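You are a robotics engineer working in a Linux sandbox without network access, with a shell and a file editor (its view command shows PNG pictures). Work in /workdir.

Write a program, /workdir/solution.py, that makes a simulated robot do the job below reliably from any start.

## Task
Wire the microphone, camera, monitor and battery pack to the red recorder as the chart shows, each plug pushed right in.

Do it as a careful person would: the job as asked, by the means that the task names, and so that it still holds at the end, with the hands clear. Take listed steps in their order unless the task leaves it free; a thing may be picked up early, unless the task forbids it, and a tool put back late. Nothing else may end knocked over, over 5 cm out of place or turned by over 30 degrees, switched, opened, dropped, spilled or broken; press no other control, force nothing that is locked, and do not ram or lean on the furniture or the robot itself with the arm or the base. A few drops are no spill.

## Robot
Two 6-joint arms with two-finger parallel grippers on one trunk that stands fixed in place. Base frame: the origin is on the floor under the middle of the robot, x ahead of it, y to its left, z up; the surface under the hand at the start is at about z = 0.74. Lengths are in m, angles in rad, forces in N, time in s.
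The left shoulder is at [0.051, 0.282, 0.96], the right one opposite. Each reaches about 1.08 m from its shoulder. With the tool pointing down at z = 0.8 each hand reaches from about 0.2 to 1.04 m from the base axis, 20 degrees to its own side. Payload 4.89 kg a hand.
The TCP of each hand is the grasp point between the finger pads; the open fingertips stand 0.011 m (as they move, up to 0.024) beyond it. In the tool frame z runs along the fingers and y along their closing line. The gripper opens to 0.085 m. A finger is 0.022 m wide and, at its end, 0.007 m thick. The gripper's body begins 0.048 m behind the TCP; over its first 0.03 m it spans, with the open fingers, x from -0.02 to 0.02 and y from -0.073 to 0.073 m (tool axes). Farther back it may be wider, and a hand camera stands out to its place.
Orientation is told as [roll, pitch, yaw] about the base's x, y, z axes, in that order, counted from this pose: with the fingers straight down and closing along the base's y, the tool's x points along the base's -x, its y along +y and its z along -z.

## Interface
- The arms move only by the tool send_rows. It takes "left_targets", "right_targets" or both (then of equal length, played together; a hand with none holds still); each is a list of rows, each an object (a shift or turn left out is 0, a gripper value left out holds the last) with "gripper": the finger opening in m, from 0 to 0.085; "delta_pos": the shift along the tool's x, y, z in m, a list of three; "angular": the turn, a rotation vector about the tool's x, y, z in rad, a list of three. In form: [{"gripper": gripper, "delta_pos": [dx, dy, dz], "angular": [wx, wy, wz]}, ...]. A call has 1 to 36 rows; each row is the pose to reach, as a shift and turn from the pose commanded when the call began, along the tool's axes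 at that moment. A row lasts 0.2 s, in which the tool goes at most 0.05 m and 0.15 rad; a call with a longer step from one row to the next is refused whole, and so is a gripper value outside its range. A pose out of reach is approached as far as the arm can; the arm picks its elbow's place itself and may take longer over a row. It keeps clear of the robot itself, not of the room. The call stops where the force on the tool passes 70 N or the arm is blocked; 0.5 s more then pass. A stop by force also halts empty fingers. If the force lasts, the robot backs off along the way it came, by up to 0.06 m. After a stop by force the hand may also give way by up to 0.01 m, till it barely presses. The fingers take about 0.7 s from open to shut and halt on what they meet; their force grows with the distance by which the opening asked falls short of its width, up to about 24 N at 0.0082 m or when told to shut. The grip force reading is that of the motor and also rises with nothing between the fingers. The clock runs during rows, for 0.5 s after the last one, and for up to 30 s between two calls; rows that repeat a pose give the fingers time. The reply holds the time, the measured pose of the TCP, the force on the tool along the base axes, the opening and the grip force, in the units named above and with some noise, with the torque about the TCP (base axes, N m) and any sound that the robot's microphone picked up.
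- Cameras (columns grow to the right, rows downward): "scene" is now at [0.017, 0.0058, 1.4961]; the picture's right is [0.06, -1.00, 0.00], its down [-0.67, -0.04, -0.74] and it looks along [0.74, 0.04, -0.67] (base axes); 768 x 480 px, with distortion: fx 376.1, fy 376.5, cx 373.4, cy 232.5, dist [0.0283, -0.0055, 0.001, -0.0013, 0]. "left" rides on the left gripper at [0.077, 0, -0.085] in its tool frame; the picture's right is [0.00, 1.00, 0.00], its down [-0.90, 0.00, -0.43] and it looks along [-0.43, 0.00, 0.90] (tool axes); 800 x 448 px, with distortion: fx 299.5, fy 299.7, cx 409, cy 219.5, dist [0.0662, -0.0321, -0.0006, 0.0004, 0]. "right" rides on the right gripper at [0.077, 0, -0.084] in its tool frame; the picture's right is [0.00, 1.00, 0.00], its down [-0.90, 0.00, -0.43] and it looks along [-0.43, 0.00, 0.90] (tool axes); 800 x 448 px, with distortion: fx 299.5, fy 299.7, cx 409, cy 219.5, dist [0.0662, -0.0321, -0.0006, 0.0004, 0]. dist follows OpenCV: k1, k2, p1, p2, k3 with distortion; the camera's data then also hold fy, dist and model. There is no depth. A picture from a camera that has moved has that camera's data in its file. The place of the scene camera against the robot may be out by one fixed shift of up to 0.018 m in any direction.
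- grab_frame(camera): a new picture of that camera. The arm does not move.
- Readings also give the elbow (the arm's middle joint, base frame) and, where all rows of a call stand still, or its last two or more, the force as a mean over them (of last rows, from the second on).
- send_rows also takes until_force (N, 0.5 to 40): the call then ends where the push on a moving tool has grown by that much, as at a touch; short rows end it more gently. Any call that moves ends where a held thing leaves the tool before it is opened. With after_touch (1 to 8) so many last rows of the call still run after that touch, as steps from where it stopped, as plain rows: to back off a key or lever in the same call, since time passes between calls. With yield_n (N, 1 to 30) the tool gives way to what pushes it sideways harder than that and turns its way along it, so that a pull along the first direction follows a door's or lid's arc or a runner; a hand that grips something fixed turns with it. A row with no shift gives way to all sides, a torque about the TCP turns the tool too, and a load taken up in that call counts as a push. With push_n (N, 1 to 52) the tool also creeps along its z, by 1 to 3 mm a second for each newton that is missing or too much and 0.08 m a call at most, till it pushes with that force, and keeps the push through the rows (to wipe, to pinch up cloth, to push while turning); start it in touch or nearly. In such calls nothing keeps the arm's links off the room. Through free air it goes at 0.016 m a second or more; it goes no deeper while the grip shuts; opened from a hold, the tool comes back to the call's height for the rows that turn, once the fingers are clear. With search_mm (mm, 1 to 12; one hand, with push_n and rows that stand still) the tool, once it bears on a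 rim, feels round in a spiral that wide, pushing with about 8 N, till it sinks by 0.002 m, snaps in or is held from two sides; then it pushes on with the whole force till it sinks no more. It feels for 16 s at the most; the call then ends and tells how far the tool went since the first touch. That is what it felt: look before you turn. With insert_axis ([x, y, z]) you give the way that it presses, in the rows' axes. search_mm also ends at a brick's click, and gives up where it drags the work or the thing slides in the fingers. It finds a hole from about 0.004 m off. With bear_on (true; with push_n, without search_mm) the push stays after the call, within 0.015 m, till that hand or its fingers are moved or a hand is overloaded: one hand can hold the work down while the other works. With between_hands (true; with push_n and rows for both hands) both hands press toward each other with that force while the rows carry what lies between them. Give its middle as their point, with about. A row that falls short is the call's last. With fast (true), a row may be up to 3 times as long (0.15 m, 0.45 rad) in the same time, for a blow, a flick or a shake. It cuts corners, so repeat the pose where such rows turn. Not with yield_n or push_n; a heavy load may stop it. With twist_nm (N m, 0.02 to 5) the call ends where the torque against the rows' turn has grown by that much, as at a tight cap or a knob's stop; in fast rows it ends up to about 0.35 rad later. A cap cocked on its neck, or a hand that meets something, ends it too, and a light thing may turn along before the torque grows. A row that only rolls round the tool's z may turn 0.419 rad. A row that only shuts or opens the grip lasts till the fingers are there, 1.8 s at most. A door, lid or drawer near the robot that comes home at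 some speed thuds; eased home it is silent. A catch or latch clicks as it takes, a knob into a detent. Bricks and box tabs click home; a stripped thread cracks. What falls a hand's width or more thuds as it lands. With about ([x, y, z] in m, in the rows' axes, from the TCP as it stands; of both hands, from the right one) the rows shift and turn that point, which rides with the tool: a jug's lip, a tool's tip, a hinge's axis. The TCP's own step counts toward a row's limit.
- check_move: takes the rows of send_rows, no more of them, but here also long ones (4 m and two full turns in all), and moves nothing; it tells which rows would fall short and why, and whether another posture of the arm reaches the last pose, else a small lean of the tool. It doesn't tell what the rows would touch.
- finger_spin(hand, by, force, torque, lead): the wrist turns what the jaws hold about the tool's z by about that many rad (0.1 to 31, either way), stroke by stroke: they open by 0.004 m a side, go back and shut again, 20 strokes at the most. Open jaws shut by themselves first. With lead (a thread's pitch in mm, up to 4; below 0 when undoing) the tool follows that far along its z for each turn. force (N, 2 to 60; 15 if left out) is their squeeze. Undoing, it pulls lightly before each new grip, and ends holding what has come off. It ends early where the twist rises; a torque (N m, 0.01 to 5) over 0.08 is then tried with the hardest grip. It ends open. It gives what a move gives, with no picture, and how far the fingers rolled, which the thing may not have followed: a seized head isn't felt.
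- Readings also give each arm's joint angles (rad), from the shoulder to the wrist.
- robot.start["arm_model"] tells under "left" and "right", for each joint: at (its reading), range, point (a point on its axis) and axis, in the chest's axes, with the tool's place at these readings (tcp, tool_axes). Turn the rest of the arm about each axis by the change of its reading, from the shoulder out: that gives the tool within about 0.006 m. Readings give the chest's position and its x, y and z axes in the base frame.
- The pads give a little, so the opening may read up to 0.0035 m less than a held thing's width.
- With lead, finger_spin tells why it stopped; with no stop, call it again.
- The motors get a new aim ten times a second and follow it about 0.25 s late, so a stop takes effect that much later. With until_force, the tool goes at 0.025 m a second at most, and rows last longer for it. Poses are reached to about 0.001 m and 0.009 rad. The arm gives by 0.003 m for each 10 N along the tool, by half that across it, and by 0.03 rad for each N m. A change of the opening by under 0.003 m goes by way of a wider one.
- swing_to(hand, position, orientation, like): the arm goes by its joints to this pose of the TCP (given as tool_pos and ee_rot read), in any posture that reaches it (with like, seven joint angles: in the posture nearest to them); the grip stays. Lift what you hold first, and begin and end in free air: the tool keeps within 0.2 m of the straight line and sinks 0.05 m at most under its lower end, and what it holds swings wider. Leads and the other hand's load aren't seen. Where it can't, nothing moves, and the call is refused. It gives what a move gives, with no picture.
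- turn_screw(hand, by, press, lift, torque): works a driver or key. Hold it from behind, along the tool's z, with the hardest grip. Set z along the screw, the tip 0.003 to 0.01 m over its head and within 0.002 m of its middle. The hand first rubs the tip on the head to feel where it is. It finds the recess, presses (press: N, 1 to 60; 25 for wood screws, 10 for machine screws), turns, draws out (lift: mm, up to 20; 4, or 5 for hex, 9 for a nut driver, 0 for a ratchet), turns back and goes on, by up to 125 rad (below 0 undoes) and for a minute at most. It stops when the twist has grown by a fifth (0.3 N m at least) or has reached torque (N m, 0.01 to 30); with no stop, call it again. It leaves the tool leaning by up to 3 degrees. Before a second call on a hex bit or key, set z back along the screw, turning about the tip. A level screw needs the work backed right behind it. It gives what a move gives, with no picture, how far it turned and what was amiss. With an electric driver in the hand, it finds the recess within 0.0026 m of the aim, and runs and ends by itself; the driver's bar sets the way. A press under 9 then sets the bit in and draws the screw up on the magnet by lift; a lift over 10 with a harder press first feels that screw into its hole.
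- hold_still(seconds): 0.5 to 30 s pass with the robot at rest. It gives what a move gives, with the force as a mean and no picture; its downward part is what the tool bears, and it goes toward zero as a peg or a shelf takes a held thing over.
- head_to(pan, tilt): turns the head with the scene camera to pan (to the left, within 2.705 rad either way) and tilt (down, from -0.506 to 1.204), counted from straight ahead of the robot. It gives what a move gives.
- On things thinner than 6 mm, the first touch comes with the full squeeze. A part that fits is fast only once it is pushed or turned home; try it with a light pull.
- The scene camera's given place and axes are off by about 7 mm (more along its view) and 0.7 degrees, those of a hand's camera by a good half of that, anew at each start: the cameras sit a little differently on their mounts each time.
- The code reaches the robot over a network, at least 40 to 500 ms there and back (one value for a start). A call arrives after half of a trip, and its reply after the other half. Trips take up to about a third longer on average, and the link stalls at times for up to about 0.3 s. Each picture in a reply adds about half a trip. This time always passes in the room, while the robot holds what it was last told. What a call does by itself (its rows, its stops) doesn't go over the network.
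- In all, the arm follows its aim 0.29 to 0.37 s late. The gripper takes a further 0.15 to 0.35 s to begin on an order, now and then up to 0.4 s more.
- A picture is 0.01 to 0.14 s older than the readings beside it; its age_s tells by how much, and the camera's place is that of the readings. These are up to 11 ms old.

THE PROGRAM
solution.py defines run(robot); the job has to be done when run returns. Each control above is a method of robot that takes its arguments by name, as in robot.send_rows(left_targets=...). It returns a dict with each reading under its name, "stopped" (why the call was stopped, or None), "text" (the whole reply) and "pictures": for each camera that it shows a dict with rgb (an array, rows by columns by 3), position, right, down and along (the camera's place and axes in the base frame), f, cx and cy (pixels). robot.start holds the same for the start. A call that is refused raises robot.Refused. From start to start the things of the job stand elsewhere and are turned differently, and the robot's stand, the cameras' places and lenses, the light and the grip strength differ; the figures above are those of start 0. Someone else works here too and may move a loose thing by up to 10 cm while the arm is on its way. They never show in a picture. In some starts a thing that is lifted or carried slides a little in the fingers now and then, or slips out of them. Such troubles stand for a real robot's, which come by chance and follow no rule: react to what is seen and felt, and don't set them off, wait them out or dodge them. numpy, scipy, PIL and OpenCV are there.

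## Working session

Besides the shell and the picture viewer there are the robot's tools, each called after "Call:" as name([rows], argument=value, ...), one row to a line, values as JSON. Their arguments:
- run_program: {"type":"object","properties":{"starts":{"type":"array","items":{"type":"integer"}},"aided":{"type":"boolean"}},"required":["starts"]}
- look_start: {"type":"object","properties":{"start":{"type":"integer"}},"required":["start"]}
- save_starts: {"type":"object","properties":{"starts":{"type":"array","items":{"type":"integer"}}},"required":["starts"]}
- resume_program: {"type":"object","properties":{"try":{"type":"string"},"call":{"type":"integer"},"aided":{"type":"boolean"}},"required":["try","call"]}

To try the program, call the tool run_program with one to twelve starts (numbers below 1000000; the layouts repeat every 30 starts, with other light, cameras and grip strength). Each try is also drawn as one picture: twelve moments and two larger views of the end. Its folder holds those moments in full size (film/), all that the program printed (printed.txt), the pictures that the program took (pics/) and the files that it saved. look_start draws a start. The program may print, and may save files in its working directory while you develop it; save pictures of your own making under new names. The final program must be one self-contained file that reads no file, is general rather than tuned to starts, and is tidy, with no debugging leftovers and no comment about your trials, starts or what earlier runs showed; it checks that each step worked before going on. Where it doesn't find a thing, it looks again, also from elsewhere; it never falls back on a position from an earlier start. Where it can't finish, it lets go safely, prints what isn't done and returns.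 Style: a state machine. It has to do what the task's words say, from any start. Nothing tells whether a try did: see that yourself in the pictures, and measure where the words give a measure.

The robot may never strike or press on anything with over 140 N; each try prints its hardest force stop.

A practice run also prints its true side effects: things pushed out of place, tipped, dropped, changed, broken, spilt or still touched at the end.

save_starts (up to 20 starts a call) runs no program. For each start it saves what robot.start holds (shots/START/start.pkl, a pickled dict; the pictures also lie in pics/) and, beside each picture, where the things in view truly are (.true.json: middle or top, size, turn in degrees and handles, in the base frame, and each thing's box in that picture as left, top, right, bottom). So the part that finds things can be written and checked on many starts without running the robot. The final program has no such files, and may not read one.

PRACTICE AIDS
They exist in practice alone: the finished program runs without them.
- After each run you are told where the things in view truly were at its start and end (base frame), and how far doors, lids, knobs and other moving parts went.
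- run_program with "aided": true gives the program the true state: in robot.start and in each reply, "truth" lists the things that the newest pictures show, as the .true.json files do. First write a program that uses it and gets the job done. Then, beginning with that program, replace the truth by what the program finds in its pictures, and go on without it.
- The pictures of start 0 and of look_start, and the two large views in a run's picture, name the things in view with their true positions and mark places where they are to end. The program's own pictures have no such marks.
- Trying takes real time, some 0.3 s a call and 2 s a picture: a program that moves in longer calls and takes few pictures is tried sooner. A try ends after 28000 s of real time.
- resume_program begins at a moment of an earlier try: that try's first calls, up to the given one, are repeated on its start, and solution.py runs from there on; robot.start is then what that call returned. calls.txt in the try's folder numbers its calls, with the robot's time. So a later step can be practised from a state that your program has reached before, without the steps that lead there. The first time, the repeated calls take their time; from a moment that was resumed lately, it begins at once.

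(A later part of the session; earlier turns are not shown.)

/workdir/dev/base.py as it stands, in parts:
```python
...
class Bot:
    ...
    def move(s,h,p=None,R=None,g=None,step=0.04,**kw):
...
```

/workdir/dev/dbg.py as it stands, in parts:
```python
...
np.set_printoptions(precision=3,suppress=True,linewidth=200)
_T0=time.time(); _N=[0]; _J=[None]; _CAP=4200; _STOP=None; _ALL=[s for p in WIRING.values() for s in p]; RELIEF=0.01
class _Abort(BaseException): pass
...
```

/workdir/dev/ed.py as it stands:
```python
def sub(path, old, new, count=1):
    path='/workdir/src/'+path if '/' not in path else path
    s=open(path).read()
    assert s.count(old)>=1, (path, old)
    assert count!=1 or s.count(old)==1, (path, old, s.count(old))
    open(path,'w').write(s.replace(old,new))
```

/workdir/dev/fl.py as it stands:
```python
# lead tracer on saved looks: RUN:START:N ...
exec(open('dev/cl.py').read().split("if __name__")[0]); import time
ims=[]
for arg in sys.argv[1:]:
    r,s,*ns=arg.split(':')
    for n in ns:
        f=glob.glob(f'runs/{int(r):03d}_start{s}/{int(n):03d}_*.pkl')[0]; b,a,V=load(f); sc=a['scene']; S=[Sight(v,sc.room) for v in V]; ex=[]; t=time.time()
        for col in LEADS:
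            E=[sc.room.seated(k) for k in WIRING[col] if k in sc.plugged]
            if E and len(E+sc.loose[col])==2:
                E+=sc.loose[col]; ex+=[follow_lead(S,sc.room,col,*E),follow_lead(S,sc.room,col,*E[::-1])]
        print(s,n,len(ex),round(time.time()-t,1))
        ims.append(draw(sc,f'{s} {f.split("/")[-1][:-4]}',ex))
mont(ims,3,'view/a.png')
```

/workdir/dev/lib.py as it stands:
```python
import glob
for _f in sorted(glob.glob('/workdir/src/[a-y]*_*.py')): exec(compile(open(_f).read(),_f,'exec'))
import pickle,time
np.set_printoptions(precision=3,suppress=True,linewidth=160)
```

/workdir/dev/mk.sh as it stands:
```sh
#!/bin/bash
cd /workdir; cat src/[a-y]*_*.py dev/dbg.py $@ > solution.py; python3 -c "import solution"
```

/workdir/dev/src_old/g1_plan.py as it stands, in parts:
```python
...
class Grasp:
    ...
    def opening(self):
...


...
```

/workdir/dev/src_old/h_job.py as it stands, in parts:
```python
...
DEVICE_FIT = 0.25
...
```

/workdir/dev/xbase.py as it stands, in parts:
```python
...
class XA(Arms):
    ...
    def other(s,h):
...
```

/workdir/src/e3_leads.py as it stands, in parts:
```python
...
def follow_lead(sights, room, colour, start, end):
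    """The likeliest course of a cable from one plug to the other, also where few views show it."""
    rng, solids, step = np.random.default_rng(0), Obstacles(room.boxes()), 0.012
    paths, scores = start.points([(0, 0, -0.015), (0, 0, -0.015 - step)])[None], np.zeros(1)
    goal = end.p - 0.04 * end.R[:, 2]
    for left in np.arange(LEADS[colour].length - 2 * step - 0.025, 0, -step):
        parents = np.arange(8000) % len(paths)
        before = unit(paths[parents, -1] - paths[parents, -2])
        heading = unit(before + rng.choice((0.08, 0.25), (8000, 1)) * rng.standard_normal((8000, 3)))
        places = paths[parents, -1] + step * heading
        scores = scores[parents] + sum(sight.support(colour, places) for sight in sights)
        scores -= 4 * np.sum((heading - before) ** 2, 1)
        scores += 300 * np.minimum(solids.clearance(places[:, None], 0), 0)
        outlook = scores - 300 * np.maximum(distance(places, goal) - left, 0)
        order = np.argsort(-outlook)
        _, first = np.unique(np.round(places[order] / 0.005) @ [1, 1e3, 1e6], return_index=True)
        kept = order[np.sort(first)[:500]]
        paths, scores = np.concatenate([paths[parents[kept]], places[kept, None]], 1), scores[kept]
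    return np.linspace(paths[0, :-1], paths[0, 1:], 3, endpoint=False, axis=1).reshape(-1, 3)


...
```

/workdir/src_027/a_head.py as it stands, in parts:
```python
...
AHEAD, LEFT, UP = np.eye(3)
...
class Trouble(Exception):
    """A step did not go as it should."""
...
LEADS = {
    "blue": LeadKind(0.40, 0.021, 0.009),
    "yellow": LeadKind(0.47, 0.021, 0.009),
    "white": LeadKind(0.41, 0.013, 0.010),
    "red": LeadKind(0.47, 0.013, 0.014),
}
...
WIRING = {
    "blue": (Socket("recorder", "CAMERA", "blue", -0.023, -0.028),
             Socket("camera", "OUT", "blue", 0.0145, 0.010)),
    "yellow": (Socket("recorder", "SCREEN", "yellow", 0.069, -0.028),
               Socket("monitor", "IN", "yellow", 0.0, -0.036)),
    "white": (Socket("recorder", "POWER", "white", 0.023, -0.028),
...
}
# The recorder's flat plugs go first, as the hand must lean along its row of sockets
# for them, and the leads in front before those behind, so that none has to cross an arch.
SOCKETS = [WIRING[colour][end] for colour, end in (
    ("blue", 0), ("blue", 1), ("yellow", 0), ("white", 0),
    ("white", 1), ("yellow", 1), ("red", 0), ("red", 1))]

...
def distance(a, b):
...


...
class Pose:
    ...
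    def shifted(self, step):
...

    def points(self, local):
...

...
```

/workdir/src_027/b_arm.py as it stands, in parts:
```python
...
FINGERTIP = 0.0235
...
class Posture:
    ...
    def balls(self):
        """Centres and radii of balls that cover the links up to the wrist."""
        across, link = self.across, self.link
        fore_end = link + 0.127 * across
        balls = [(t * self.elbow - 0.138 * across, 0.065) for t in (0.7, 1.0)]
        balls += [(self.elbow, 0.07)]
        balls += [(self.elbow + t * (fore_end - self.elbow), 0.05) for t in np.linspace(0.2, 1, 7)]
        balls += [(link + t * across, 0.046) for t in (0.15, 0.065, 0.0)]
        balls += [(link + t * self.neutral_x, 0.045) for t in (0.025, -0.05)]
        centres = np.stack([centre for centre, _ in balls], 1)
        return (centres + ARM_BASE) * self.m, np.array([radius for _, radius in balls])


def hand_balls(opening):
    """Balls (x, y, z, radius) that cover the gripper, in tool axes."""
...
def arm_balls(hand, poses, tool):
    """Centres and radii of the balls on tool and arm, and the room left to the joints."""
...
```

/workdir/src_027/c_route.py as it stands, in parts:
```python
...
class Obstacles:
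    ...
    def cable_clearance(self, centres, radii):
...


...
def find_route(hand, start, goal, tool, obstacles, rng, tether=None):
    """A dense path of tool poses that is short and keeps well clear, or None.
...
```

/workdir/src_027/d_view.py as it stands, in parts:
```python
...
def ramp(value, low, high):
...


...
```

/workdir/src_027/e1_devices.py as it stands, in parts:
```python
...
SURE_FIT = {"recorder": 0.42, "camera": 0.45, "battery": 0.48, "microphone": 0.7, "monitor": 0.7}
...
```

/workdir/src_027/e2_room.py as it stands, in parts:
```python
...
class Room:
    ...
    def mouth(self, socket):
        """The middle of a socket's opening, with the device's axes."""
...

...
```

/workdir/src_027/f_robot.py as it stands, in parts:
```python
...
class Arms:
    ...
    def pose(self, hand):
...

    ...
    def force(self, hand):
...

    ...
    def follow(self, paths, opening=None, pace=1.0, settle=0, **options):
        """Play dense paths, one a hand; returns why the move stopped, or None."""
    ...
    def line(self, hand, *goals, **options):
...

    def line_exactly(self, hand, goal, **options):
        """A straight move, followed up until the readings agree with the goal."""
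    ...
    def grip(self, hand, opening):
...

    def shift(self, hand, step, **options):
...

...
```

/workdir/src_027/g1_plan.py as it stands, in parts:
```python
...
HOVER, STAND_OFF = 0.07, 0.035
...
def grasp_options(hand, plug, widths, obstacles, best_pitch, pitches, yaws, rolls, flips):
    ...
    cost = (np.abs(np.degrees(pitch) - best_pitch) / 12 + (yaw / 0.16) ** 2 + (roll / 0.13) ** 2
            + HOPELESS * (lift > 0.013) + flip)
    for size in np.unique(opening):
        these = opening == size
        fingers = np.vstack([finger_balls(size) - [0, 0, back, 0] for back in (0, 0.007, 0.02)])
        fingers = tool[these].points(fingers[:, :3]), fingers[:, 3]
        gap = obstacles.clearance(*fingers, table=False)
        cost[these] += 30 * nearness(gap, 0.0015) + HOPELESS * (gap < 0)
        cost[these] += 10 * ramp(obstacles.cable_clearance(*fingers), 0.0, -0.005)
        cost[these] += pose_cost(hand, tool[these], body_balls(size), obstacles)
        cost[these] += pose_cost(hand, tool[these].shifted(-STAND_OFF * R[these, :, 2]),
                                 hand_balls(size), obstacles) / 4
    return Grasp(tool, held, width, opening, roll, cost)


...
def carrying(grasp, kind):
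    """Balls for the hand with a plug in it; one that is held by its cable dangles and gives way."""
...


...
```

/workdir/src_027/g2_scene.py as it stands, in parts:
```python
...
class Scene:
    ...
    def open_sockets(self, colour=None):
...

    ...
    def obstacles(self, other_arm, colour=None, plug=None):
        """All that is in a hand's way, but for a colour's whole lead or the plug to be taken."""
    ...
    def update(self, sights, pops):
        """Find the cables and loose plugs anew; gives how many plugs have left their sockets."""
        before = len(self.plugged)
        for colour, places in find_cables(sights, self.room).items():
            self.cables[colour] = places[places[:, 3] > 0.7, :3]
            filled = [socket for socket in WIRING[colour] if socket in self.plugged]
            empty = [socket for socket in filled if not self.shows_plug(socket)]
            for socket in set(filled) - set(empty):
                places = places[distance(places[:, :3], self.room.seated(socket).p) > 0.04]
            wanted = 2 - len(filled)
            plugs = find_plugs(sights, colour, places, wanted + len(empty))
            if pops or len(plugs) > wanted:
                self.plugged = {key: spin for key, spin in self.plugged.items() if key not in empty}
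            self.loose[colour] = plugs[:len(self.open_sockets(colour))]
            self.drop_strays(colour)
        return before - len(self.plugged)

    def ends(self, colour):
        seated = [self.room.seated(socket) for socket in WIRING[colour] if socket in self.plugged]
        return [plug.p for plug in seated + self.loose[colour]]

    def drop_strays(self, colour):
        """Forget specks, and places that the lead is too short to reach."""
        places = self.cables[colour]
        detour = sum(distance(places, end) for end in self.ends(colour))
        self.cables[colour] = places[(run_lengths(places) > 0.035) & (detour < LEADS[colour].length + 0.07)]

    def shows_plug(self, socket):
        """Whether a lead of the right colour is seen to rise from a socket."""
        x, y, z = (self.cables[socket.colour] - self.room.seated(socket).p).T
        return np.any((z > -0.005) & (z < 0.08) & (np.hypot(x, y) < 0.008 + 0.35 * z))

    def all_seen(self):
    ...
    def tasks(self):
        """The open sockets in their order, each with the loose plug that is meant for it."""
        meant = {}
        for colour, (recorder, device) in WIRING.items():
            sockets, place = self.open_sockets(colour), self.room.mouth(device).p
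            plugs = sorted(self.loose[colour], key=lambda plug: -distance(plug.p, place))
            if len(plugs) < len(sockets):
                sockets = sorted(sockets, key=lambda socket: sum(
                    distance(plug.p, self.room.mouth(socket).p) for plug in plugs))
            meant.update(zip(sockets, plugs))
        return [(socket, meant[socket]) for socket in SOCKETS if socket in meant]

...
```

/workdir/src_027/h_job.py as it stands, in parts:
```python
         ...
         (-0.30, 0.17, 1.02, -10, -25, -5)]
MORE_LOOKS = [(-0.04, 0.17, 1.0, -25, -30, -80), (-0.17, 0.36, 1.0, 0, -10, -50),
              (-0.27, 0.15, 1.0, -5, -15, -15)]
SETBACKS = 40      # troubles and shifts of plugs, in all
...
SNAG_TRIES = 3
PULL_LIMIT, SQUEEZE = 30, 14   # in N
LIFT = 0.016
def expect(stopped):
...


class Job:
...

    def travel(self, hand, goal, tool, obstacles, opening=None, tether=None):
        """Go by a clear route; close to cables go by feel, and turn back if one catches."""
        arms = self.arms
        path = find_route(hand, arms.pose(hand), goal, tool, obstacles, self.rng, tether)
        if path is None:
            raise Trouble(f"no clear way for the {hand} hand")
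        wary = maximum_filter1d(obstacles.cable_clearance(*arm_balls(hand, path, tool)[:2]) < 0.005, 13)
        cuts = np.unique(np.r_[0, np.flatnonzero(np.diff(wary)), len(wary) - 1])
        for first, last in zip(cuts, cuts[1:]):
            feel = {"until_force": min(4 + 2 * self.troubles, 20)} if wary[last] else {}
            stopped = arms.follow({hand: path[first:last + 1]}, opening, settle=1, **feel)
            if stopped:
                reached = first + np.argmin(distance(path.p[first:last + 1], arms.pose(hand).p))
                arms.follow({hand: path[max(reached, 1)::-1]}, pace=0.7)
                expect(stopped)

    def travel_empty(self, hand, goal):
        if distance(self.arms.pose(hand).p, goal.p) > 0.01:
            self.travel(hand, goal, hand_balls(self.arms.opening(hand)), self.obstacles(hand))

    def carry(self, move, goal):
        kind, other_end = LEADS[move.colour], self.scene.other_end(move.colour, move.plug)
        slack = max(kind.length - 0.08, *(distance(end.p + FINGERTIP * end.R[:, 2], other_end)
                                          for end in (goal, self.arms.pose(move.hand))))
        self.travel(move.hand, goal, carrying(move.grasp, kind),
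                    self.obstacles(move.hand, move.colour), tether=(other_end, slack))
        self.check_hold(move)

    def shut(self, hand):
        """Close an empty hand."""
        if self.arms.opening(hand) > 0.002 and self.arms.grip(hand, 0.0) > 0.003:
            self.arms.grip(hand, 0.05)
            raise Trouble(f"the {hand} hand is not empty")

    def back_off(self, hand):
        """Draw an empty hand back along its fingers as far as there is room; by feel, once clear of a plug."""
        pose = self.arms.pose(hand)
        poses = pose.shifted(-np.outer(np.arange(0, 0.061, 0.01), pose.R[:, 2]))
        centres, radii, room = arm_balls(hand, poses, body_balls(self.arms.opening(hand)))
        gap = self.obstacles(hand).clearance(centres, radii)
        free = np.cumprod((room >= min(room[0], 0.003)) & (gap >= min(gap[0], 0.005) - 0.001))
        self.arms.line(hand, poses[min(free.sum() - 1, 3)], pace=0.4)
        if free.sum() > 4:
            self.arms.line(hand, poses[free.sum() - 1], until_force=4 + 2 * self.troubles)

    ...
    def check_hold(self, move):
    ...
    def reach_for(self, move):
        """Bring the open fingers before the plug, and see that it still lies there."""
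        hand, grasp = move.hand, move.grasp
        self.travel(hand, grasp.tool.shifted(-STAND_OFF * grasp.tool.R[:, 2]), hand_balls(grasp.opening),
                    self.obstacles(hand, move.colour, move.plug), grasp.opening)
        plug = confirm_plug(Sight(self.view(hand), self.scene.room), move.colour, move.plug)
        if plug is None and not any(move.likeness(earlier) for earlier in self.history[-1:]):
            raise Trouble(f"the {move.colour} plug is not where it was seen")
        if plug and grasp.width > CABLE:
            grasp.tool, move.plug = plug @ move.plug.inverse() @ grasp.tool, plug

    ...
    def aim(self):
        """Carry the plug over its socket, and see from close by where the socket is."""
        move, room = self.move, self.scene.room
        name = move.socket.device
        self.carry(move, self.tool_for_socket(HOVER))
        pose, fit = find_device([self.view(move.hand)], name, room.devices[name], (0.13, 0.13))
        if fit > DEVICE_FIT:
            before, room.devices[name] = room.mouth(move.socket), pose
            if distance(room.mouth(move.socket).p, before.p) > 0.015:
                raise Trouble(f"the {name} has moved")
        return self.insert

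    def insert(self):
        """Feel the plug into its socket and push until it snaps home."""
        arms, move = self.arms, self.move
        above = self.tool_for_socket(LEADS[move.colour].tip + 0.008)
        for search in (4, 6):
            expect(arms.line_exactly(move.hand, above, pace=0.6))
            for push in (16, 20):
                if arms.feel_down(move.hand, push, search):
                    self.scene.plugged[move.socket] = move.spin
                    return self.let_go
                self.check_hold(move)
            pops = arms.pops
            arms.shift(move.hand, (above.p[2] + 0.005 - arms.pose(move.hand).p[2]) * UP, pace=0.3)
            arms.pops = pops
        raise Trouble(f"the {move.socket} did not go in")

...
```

View /workdir/runs/027_start131/film.png

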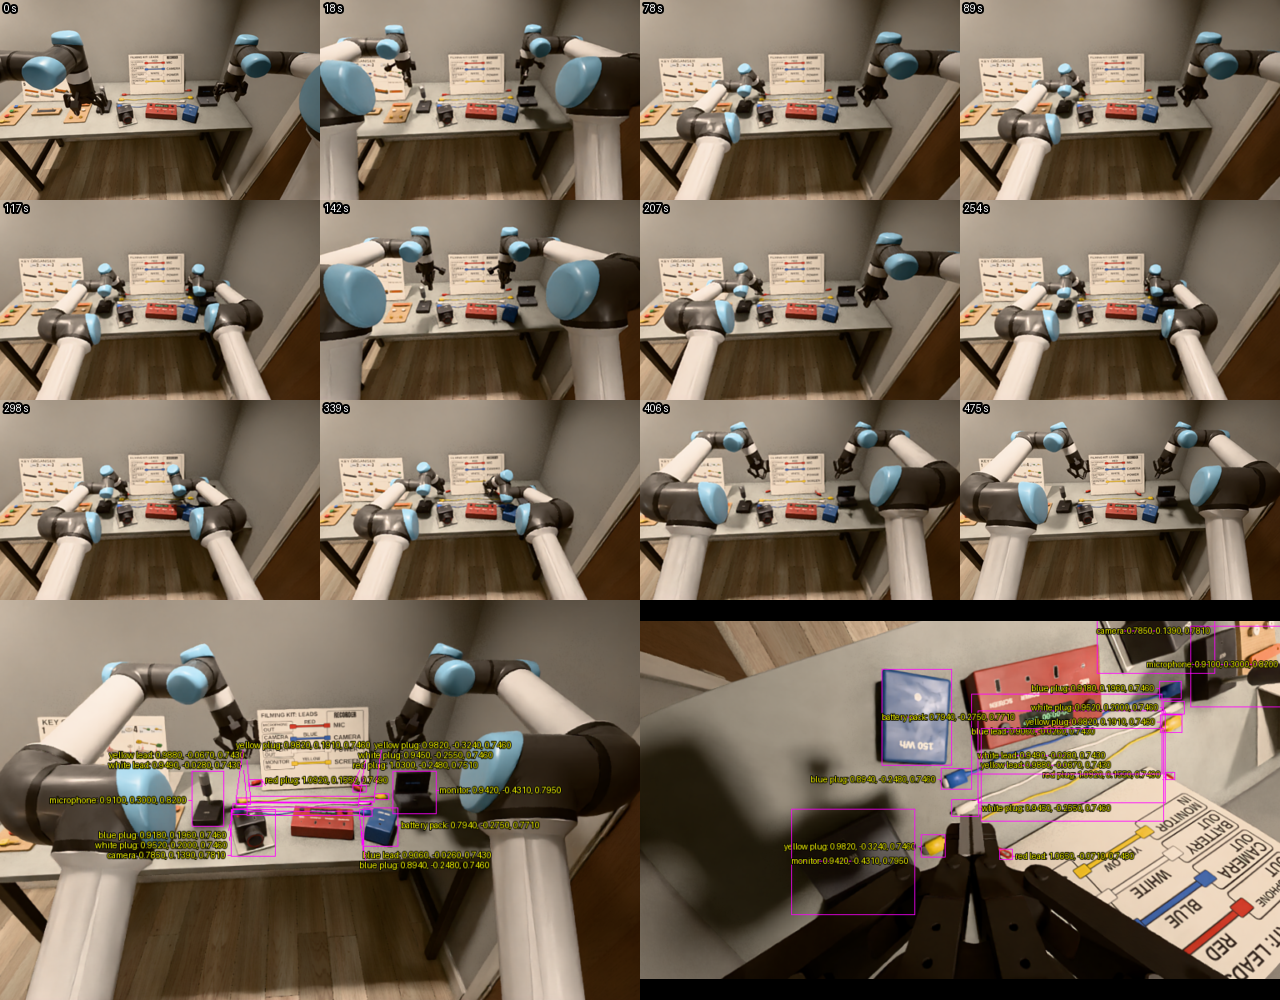

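```bash
cd /workdir; cat > /tmp/e2.py <<'EOF'
exec(open('/workdir/dev/ed.py').read())
sub('a_head.py','''# The recorder's flat plugs go first, as the hand must lean along its row of sockets
# for them, and the leads in front before those behind, so that none has to cross an arch.
SOCKETS = [WIRING[colour][end] for colour, end in (
    ("blue", 0), ("blue", 1), ("yellow", 0), ("white", 0),
    ("white", 1), ("yellow", 1), ("red", 0), ("red", 1))]''',
'''# The recorder's flat plugs go in before its round ones, as the hand must lean along its row
# of sockets for them, and the leads in front before those behind, so that none gets tangled.
SOCKETS = [WIRING[colour][end] for colour, end in (
    ("blue", 0), ("blue", 1), ("white", 1), ("yellow", 1),
    ("yellow", 0), ("white", 0), ("red", 1), ("red", 0))]''')
sub('b_arm.py','''        balls += [(link + t * self.neutral_x, 0.045) for t in (0.025, -0.05)]
''','''        balls += [(link + t * across - 0.025 * UP, 0.05) for t in (0.127, 0.065)]
        balls += [(link + t * self.neutral_x, 0.045) for t in (0.025, -0.05)]
''')
sub('e3_leads.py','''    """The likeliest course of a cable from one plug to the other, also where few views show it."""''',
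'''    """The score and the places of the likeliest course of a cable from one plug to the other."""''')
sub('e3_leads.py','''    goal = end.p - 0.04 * end.R[:, 2]
    for left in np.arange(LEADS[colour].length - 2 * step - 0.025, 0, -step):
''','''    for left in np.arange(LEADS[colour].length - 2 * step, 0, -step):
        stem = min(left, 0.03)
        goal = end.p - (0.015 + stem) * end.R[:, 2]
''')
sub('e3_leads.py','''np.maximum(distance(places, goal) - left, 0)''','''np.maximum(distance(places, goal) - (left - stem), 0)''')
sub('e3_leads.py','''    return np.linspace(paths[0, :-1], paths[0, 1:], 3, endpoint=False, axis=1).reshape(-1, 3)''',
'''    return outlook.max(), np.linspace(paths[0, :-1], paths[0, 1:], 3, endpoint=False).reshape(-1, 3)''')
sub('g2_scene.py','''            self.drop_strays(colour)
        return before - len(self.plugged)

    def ends(self, colour):
        seated = [self.room.seated(socket) for socket in WIRING[colour] if socket in self.plugged]
        return [plug.p for plug in seated + self.loose[colour]]
''','''            self.drop_strays(colour)
            self.fill_gaps(sights, colour)
        return before - len(self.plugged)

    def plugs(self, colour):
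        seated = [self.room.seated(socket) for socket in WIRING[colour] if socket in self.plugged]
        return seated + self.loose[colour]

    def ends(self, colour):
        return [plug.p for plug in self.plugs(colour)]

    def fill_gaps(self, sights, colour):
        """Follow a lead that rises from a socket through the places where few views show it."""
        plugs = self.plugs(colour)
        if len(plugs) == 2 > len(self.loose[colour]):
            courses = [follow_lead(sights, self.room, colour, *ends) for ends in (plugs, plugs[::-1])]
            self.cables[colour] = np.vstack([self.cables[colour], max(courses, key=lambda course: course[0])[1]])
''')
sub('g2_scene.py','''        for colour, (recorder, device) in WIRING.items():
            sockets, place = self.open_sockets(colour), self.room.mouth(device).p
            plugs = sorted(self.loose[colour], key=lambda plug: -distance(plug.p, place))
''','''        for colour, (recorder, device) in WIRING.items():
            sockets = [socket for socket in (device, recorder) if socket not in self.plugged]
            plugs = sorted(self.loose[colour], key=lambda plug: distance(plug.p, self.room.mouth(device).p))
''')
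sub('g1_plan.py','''        cost[these] += 10 * ramp(obstacles.cable_clearance(*fingers), 0.0, -0.005)
''','''        cost[these] += 10 * ramp(obstacles.cable_clearance(*fingers), 0.0, -0.005)
        between = tool[these].points([(0, 0, z) for z in (-0.04, -0.02, 0)])
        cost[these] += 20 * ramp(obstacles.cable_clearance(between, size / 2), 0.002, -0.003)
''')
sub('h_job.py','''MORE_LOOKS = [(-0.04, 0.17, 1.0, -25, -30, -80), (-0.17, 0.36, 1.0, 0, -10, -50),
              (-0.27, 0.15, 1.0, -5, -15, -15)]''','''MORE_LOOKS = [(-0.04, 0.17, 1.0, -25, -30, -80), (-0.17, 0.36, 1.0, 0, -10, -50),
              (-0.27, 0.15, 1.02, -5, -15, -15)]''')
s=open('src/h_job.py').read()
a=s.index('    def travel(self'); b=s.index('    def back_off(self')
s=s[:a]+'''    def travel(self, hand, goal, tool, obstacles, opening=None, tether=None):
        """Go by a clear route; among the cables go by feel, and turn back if one catches."""
        arms = self.arms
        path = find_route(hand, arms.pose(hand), goal, tool, obstacles, self.rng, tether)
        if path is None:
            raise Trouble(f"no clear way for the {hand} hand")
        near = obstacles.cable_clearance(*arm_balls(hand, path, tool)[:2]) < 0.015
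        near |= path.p[:, 2] < (0.98 if tether or self.scene.plugged else 0)
        wary = maximum_filter1d(near, 13)
        limit = min(TUG + 0.5 * self.troubles, 5) if tether else TUG + self.troubles
        cuts = np.unique(np.r_[0, np.flatnonzero(np.diff(wary)), len(wary) - 1])
        for first, last in zip(cuts, cuts[1:]):
            feel = {"until_force": limit} if wary[last] else {}
            stopped = arms.follow({hand: path[first:last + 1]}, opening, settle=1, **feel)
            if stopped:
                reached = first + np.argmin(distance(path.p[first:last + 1], arms.pose(hand).p))
                arms.follow({hand: path[max(reached, 1)::-1]}, until_force=limit + 2 * arms.force(hand))
                expect(stopped)

    def travel_empty(self, hand, goal):
        if distance(self.arms.pose(hand).p, goal.p) > 0.01:
            self.travel(hand, goal, hand_balls(self.arms.opening(hand)), self.obstacles(hand))

    def carry(self, move, goal):
        kind, other_end = LEADS[move.colour], self.scene.other_end(move.colour, move.plug)
        slack = max(kind.length - 0.08, *(distance(end.p + FINGERTIP * end.R[:, 2], other_end)
                                          for end in (goal, self.arms.pose(move.hand))))
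        self.travel(move.hand, goal, carrying(move.grasp, kind),
                    self.obstacles(move.hand, move.colour), tether=(other_end, slack))
        self.check_hold(move)

    def shut(self, hand):
        """Close an empty hand; if it meets a cable, open it wide and lift it off."""
        if self.arms.opening(hand) > 0.002 and self.arms.grip(hand, 0.0) > 0.003:
            self.arms.grip(hand, 0.085)
            self.arms.shift(hand, 0.05 * UP, until_force=TUG)
            if self.arms.grip(hand, 0.0) > 0.003:
                self.arms.grip(hand, 0.05)
                raise Trouble(f"the {hand} hand is not empty")

'''+s[b:]
open('src/h_job.py','w').write(s)
sub('h_job.py','''PULL_LIMIT, SQUEEZE = 30, 14   # in N''','''TUG, PULL_LIMIT, SQUEEZE = 3, 30, 14   # in N''')
sub('h_job.py','''until_force=4 + 2 * self.troubles)''','''until_force=TUG + 1 + self.troubles)''')
sub('h_job.py','''        self.travel(hand, grasp.tool.shifted(-STAND_OFF * grasp.tool.R[:, 2]), hand_balls(grasp.opening),
                    self.obstacles(hand, move.colour, move.plug), grasp.opening)
''','''        self.travel(hand, grasp.tool.shifted(-STAND_OFF * grasp.tool.R[:, 2]), hand_balls(grasp.opening),
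                    self.obstacles(hand, move.colour, move.plug))
        self.arms.grip(hand, grasp.opening)
''')
sub('h_job.py','''        if fit > DEVICE_FIT:
            before''','''        if fit > SURE_FIT[name]:
            before''')
sub('h_job.py','''        for search in (4, 6):
            expect(arms.line_exactly(move.hand, above, pace=0.6))''','''        expect(arms.line(move.hand, above, until_force=TUG + 2 + self.troubles))
        for search in (4, 6):
            expect(arms.line_exactly(move.hand, above, pace=0.6))''')
EOF
python3 /tmp/e2.py; sed -i 's/ex+=\[follow_lead(S,sc.room,col,\*E),follow_lead(S,sc.room,col,\*E\[::-1\])\]/C=[follow_lead(S,sc.room,col,*E),follow_lead(S,sc.room,col,*E[::-1])]; print(col,[round(c[0]) for c in C],end=" "); q=max(C,key=lambda c:c[0])[1]; ex.append(q.reshape(3,-1,3)[0])/' dev/fl.py; python3 dev/fl.py 27:123:36:44:63 27:139:41:46:51 27:134:61:71:80; cat dev/fake.py | head -60
```

```text
blue [60, 68] yellow [114, 112] white [70, 16] red [127, 118] 123 36 4 3.9
blue [51, 57] yellow [127, 123] white [69, 39] red [129, 125] 123 44 4 4.0
blue [65, 68] yellow [115, 105] white [68, 31] red [79, 79] 123 63 4 3.9
blue [70, 90] yellow [65, 129] white [39, 12] 139 41 3 2.9
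blue [88, 100] yellow [68, 126] white [46, 19] red [37, 53] 139 46 4 4.1
blue [82, 84] yellow [71, 131] white [38, 13] red [84, 93] 139 51 4 4.0
blue [189, 182] white [93, 100] red [174, 210] 134 61 3 3.3
blue [88, 26] yellow [108, 117] white [83, 83] red [38, 97] 134 71 4 4.0
blue [90, 7] yellow [117, 113] white [84, 59] red [114, 107] 134 80 4 3.9
# smoke test: kinematic fake robot, vision stubbed by the surveyed scene
import sys,os,copy,traceback
exec(open('dev/lib.py').read()); exec(open('dev/dbg.py').read())
class Fake:
    class Refused(Exception): pass
    def __init__(s,n,fail):
        s.start=pickle.load(open(f'/workdir/shots/{n}/start.pkl','rb')); s.cur={k:v for k,v in s.start.items() if k!='pictures'}; s.t=0; s.fail=fail; s.rng=np.random.default_rng(n)
        s.scene,s.snags=_unplain(pickle.load(open(f'/workdir/data/snag{n}.pkl','rb'))); s.loose={c:list(v) for c,v in s.scene.loose.items()}; s.held={}; s.moved=set()
    def send_rows(s,**kw):
        c=dict(s.cur,stopped=None,heard=None); J=_J[0]
        for h in HANDS:
            rows=kw.get(h+'_targets')
            if not rows: continue
            n=len(rows); assert n<=36
            R=Rotation.from_euler('xyz',c[h+'_ee_rot']).as_matrix()@FINGERS_DOWN; p=np.array(c[h+'_tool_pos']); lp=np.zeros(3); lr=Rotation.identity(); g=None
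            for r in rows:
                dp=np.array(r.get('delta_pos',[0,0,0])); dr=Rotation.from_rotvec(r.get('angular',[0,0,0]))
                assert np.linalg.norm(dp-lp)<=0.05 and (lr.inv()*dr).magnitude()<=0.15,(dp,lp,(lr.inv()*dr).magnitude())
                s.t+=max(0.2,np.linalg.norm(dp-lp)/0.025 if 'until_force' in kw else 0); lp,lr=dp,dr
                if 'gripper' in r: g=r['gripper']; assert 0<=g<=0.085
            T=Pose(p+R@lp,R@lr.as_matrix())
            if 'until_force' in kw and J.snag and J.move and h!=J.move.hand and h not in s.held and c[h+'_gripper_width']<0.001 and kw['until_force']==6: c['stopped']='touch'
            if g is not None:
                if g==0 and h not in s.held and c[h+'_gripper_width']>0.001:
                    near=[(distance(q.p,T.p+FINGERTIP*T.R[:,2]),col,i) for col in LEADS for i,q in enumerate(s.loose[col])]
                    if near and min(near)[0]<0.12 and h in J.held:
                        _,col,i=min(x for x in near if x[1]==J.held[h].colour); s.held[h]=(col,T.inverse()@s.loose[col].pop(i),J.held[h].grasp.width); s.moved.add(col)
                if g>0 and h in s.held and g>s.held[h][2]:
                    col,P,_=s.held.pop(h); P=T@P
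                    if not s.__dict__.pop('snapped',0): s.loose[col].append(Pose(np.r_[P.p[:2],TABLE+THICK/2],frame(level(P.R[:,2]),UP)))
                c[h+'_gripper_width']=max(g,s.held[h][2]-0.0005 if h in s.held else 0)
            if 'search_mm' in kw:
                s.t+=8
                if s.rng.random()>s.fail: c['heard']='snap'; s.snapped=1
            c[h+'_tool_pos']=list(T.p); c[h+'_ee_rot']=list(Rotation.from_matrix(T.R@FINGERS_DOWN.T).as_euler('xyz'))
        both=J.snag and J.snag.thing!='chart' and 'left_targets' in kw and 'right_targets' in kw and len(kw['left_targets'])==1
        if both: s.moved.add(J.snag.colour)
        for h in HANDS: c[h+'_ft_force']=[0,15*bool(both),0]
        s.t+=0.9; c['clock']=s.t; s.cur=c; return c
def _survey(self):
    self.tour(SURVEY); F=self.arms.robot.r
    if not self.scene: self.scene=F.scene
    self.read_leads([]); return self.choose
def _read(self,views):
    F=self.arms.robot.r; sc=self.scene
    for c in LEADS:
        sc.loose[c]=list(F.loose[c])
    self.snags=[x for x in F.snags if x.colour not in F.moved]
    for x in self.snags:
        x.ends=ends_of(sc.loose[x.colour])
Job.survey=_survey; _survey.__name__='survey'; _wrap('survey'); Job.read_leads=_read; Job.view=lambda s,h: None
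Sight=lambda *a: None; confirm_plug=lambda s,c,p: p; locate=lambda v,n,p,r: p; find_device=lambda v,n,p,r:(p,1.0); _truth=lambda *a: []
fail=float(os.environ.get('FAIL',0))
for n in map(int,sys.argv[1:]):
    os.makedirs(f'/tmp/f{n}',exist_ok=True); os.chdir(f'/tmp/f{n}'); os.system('rm -f *.pkl'); _T0=time.time(); _N[0]=0; t=time.process_time(); r=Fake(n,fail); print('---',n,flush=True)
    try: run(r)
    except Exception: traceback.print_exc()
    print('sim',round(r.t),'cpu',round(time.process_time()-t),flush=True)
```

View /workdir/view/a.png

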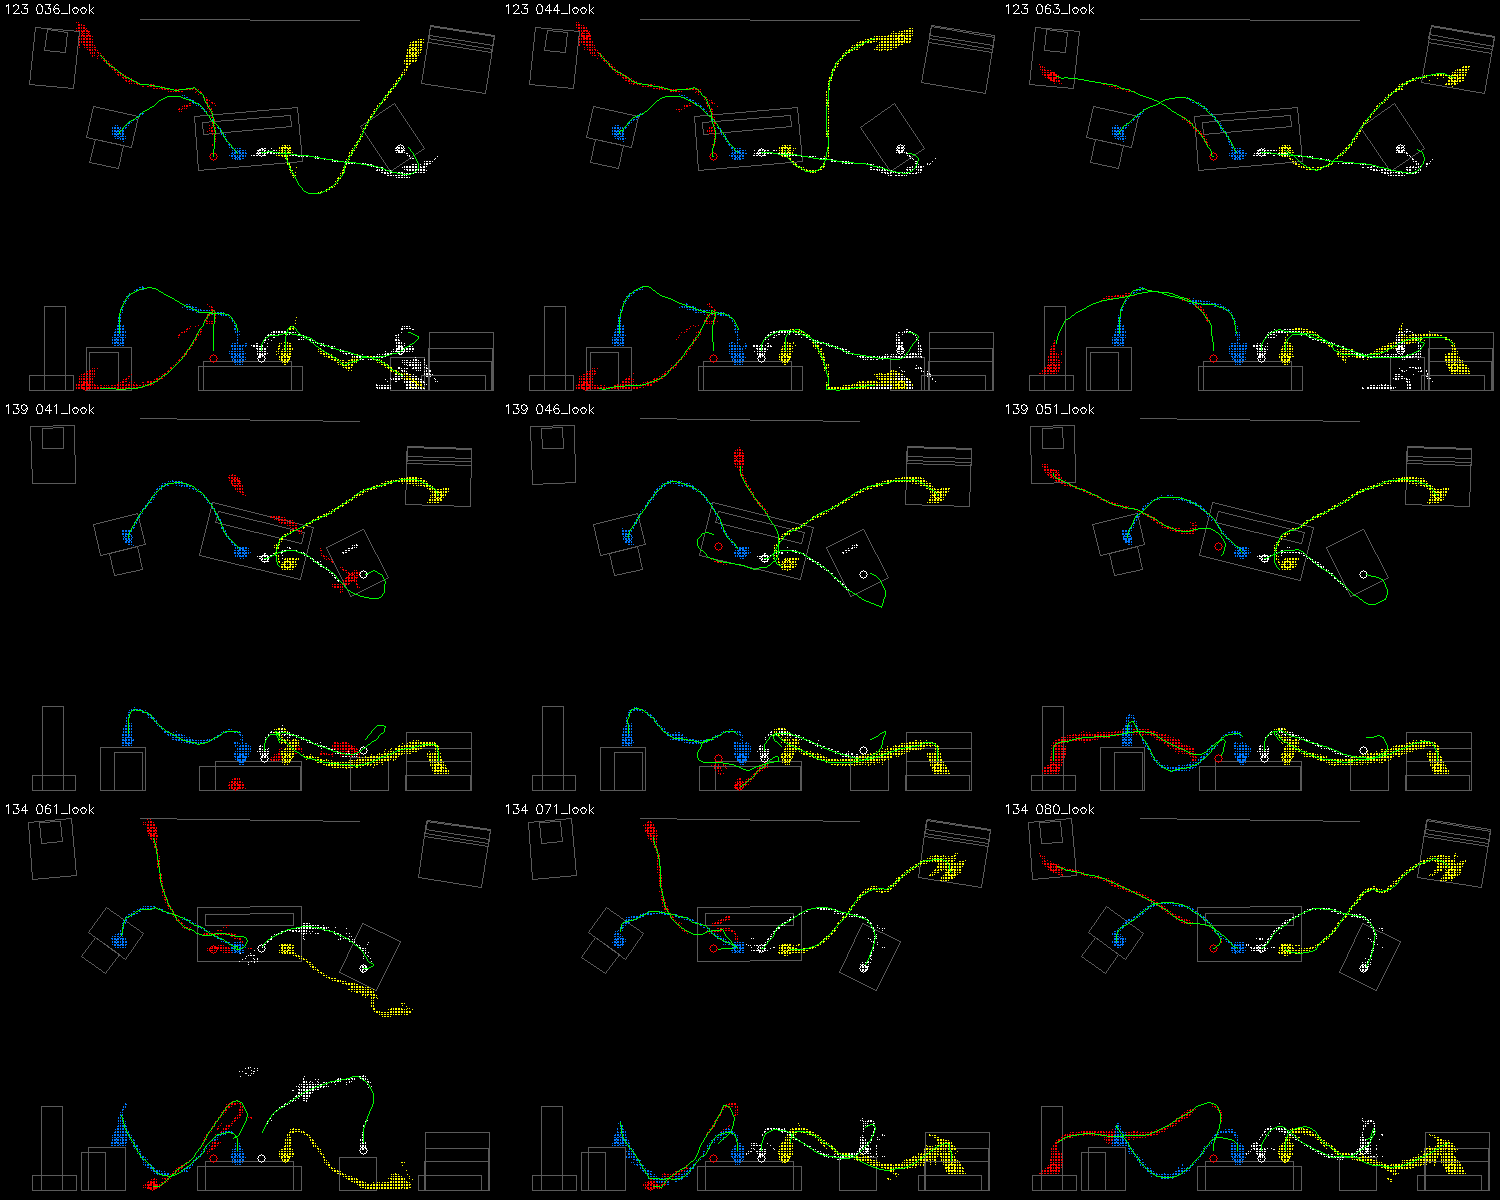

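```bash
cd /workdir; (python3 dev/fake.py 29 > /tmp/a.txt 2>&1 &  python3 dev/fake.py 21 > /tmp/b.txt 2>&1; wait); cat /tmp/a.txt /tmp/b.txt; grep plan /tmp/f29/log.txt /tmp/f21/log.txt | cut -c1-150; sed -i 's/_CAP=4200/_CAP=4000/' dev/dbg.py; dev/mk.sh
```

```text
--- 29
All four leads are wired.
plugged 8 setbacks 1 calls 255 [] real 27s cpu 27s
sim 924 cpu 27
--- 21
All four leads are wired.
plugged 8 setbacks 2 calls 277 [] real 37s cpu 37s
sim 966 cpu 37
/tmp/f29/log.txt:   plan right red ('shift', array([-57.9,  49.8,  -0.2]), array([-0., -1.,  0.])) cost 8.6/11.8 pitch 60 roll 12 plug [ 991.5 -336.7 
/tmp/f29/log.txt:   plan right blue blue plug in recorder CAMERA cost 1.7/2.9 pitch 55 roll 0 plug [ 733.  -177.5  747.7] [-0.07 -1.    0.06] w 0.021
/tmp/f29/log.txt:   plan left blue blue plug in camera OUT cost 9.4/10.3 pitch 45 roll 12 plug [761.7 266.3 746.8] [0.07 1.   0.02] w 0.021
/tmp/f29/log.txt:   plan right white white plug in battery OUT cost 7.8/8.3 pitch 45 roll 6 plug [ 845.1 -250.   746.6] [ 0.02 -1.   -0.01] w 0.013
/tmp/f29/log.txt:   plan right yellow yellow plug in monitor IN cost 0.4/7.6 pitch 45 roll 0 plug [ 889.5 -272.1  746.9] [ 0.01 -1.    0.02] w 0.021
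/tmp/f29/log.txt:   plan right yellow yellow plug in recorder SCREEN cost 9.7/21.1 pitch 45 roll -6 plug [889.7 242.4 746.5] [ 0.02  1.   -0.  ] w 0.0
/tmp/f29/log.txt:   plan left white white plug in recorder POWER cost 1.3/3.0 pitch 55 roll 0 plug [846.9 204.5 746.9] [ 0.03  1.   -0.03] w 0.013
/tmp/f29/log.txt:   plan left red red plug in microphone OUT cost 6.6/8.0 pitch 55 roll -12 plug [916.3 171.5 746.5] [-0.11  0.99  0.  ] w 0.013
/tmp/f29/log.txt:   plan right red red plug in recorder MIC cost 6.0/9.0 pitch 65 roll 6 plug [ 933.8 -287.   746.5] [-0. -1.  0.] w 0.013
/tmp/f21/log.txt:   plan left red ('shift', array([-26.9,  24.5,  -0. ]), array([0., 1., 0.])) cost 0.9/2.6 pitch 90 roll -6 plug [955.3 241.5 746.5] 
/tmp/f21/log.txt:   plan right blue blue plug in recorder CAMERA cost 3.8/4.2 pitch 45 roll 6 plug [ 816.2 -229.3  746.9] [-0.02 -1.    0.03] w 0.021
/tmp/f21/log.txt:   plan left blue blue plug in camera OUT cost 9.8/10.2 pitch 35 roll -6 plug [821.3 215.  747.3] [0.01 1.   0.04] w 0.021
/tmp/f21/log.txt:   plan right white white plug in battery OUT cost 6.1/6.6 pitch 35 roll 6 plug [ 856.3 -231.   746.5] [ 0.04 -1.    0.  ] w 0.013
/tmp/f21/log.txt:   plan right yellow yellow plug in monitor IN cost 0.2/6.6 pitch 45 roll 0 plug [ 893.5 -278.8  746.5] [ 0.01 -1.    0.  ] w 0.021
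/tmp/f21/log.txt:   plan left yellow yellow plug in recorder SCREEN cost 9.3/23.0 pitch 35 roll 6 plug [893.9 236.2 746.7] [0.01 1.   0.01] w 0.021
/tmp/f21/log.txt:   plan left white white plug in recorder POWER cost 2.1/5.5 pitch 45 roll 6 plug [856.7 224.4 746.7] [ 0.04  1.   -0.01] w 0.013
/tmp/f21/log.txt:   plan left red red plug in microphone OUT cost 2.4/3.4 pitch 55 roll -6 plug [928.8 266.  746.5] [ 0.  1. -0.] w 0.013
/tmp/f21/log.txt:   plan right red ('shift', array([-40.,  90.,   0.]), array([-0.1, -1. ,  0. ])) cost 2.4/26.1 pitch 90 roll -6 plug [ 916.5 -194.3 
/tmp/f21/log.txt:   plan left red red plug in recorder MIC cost 1.0/3.0 pitch 45 roll 0 plug [ 876.2 -104.3  746.5] [-0.07 -1.   -0.  ] w 0.013
```

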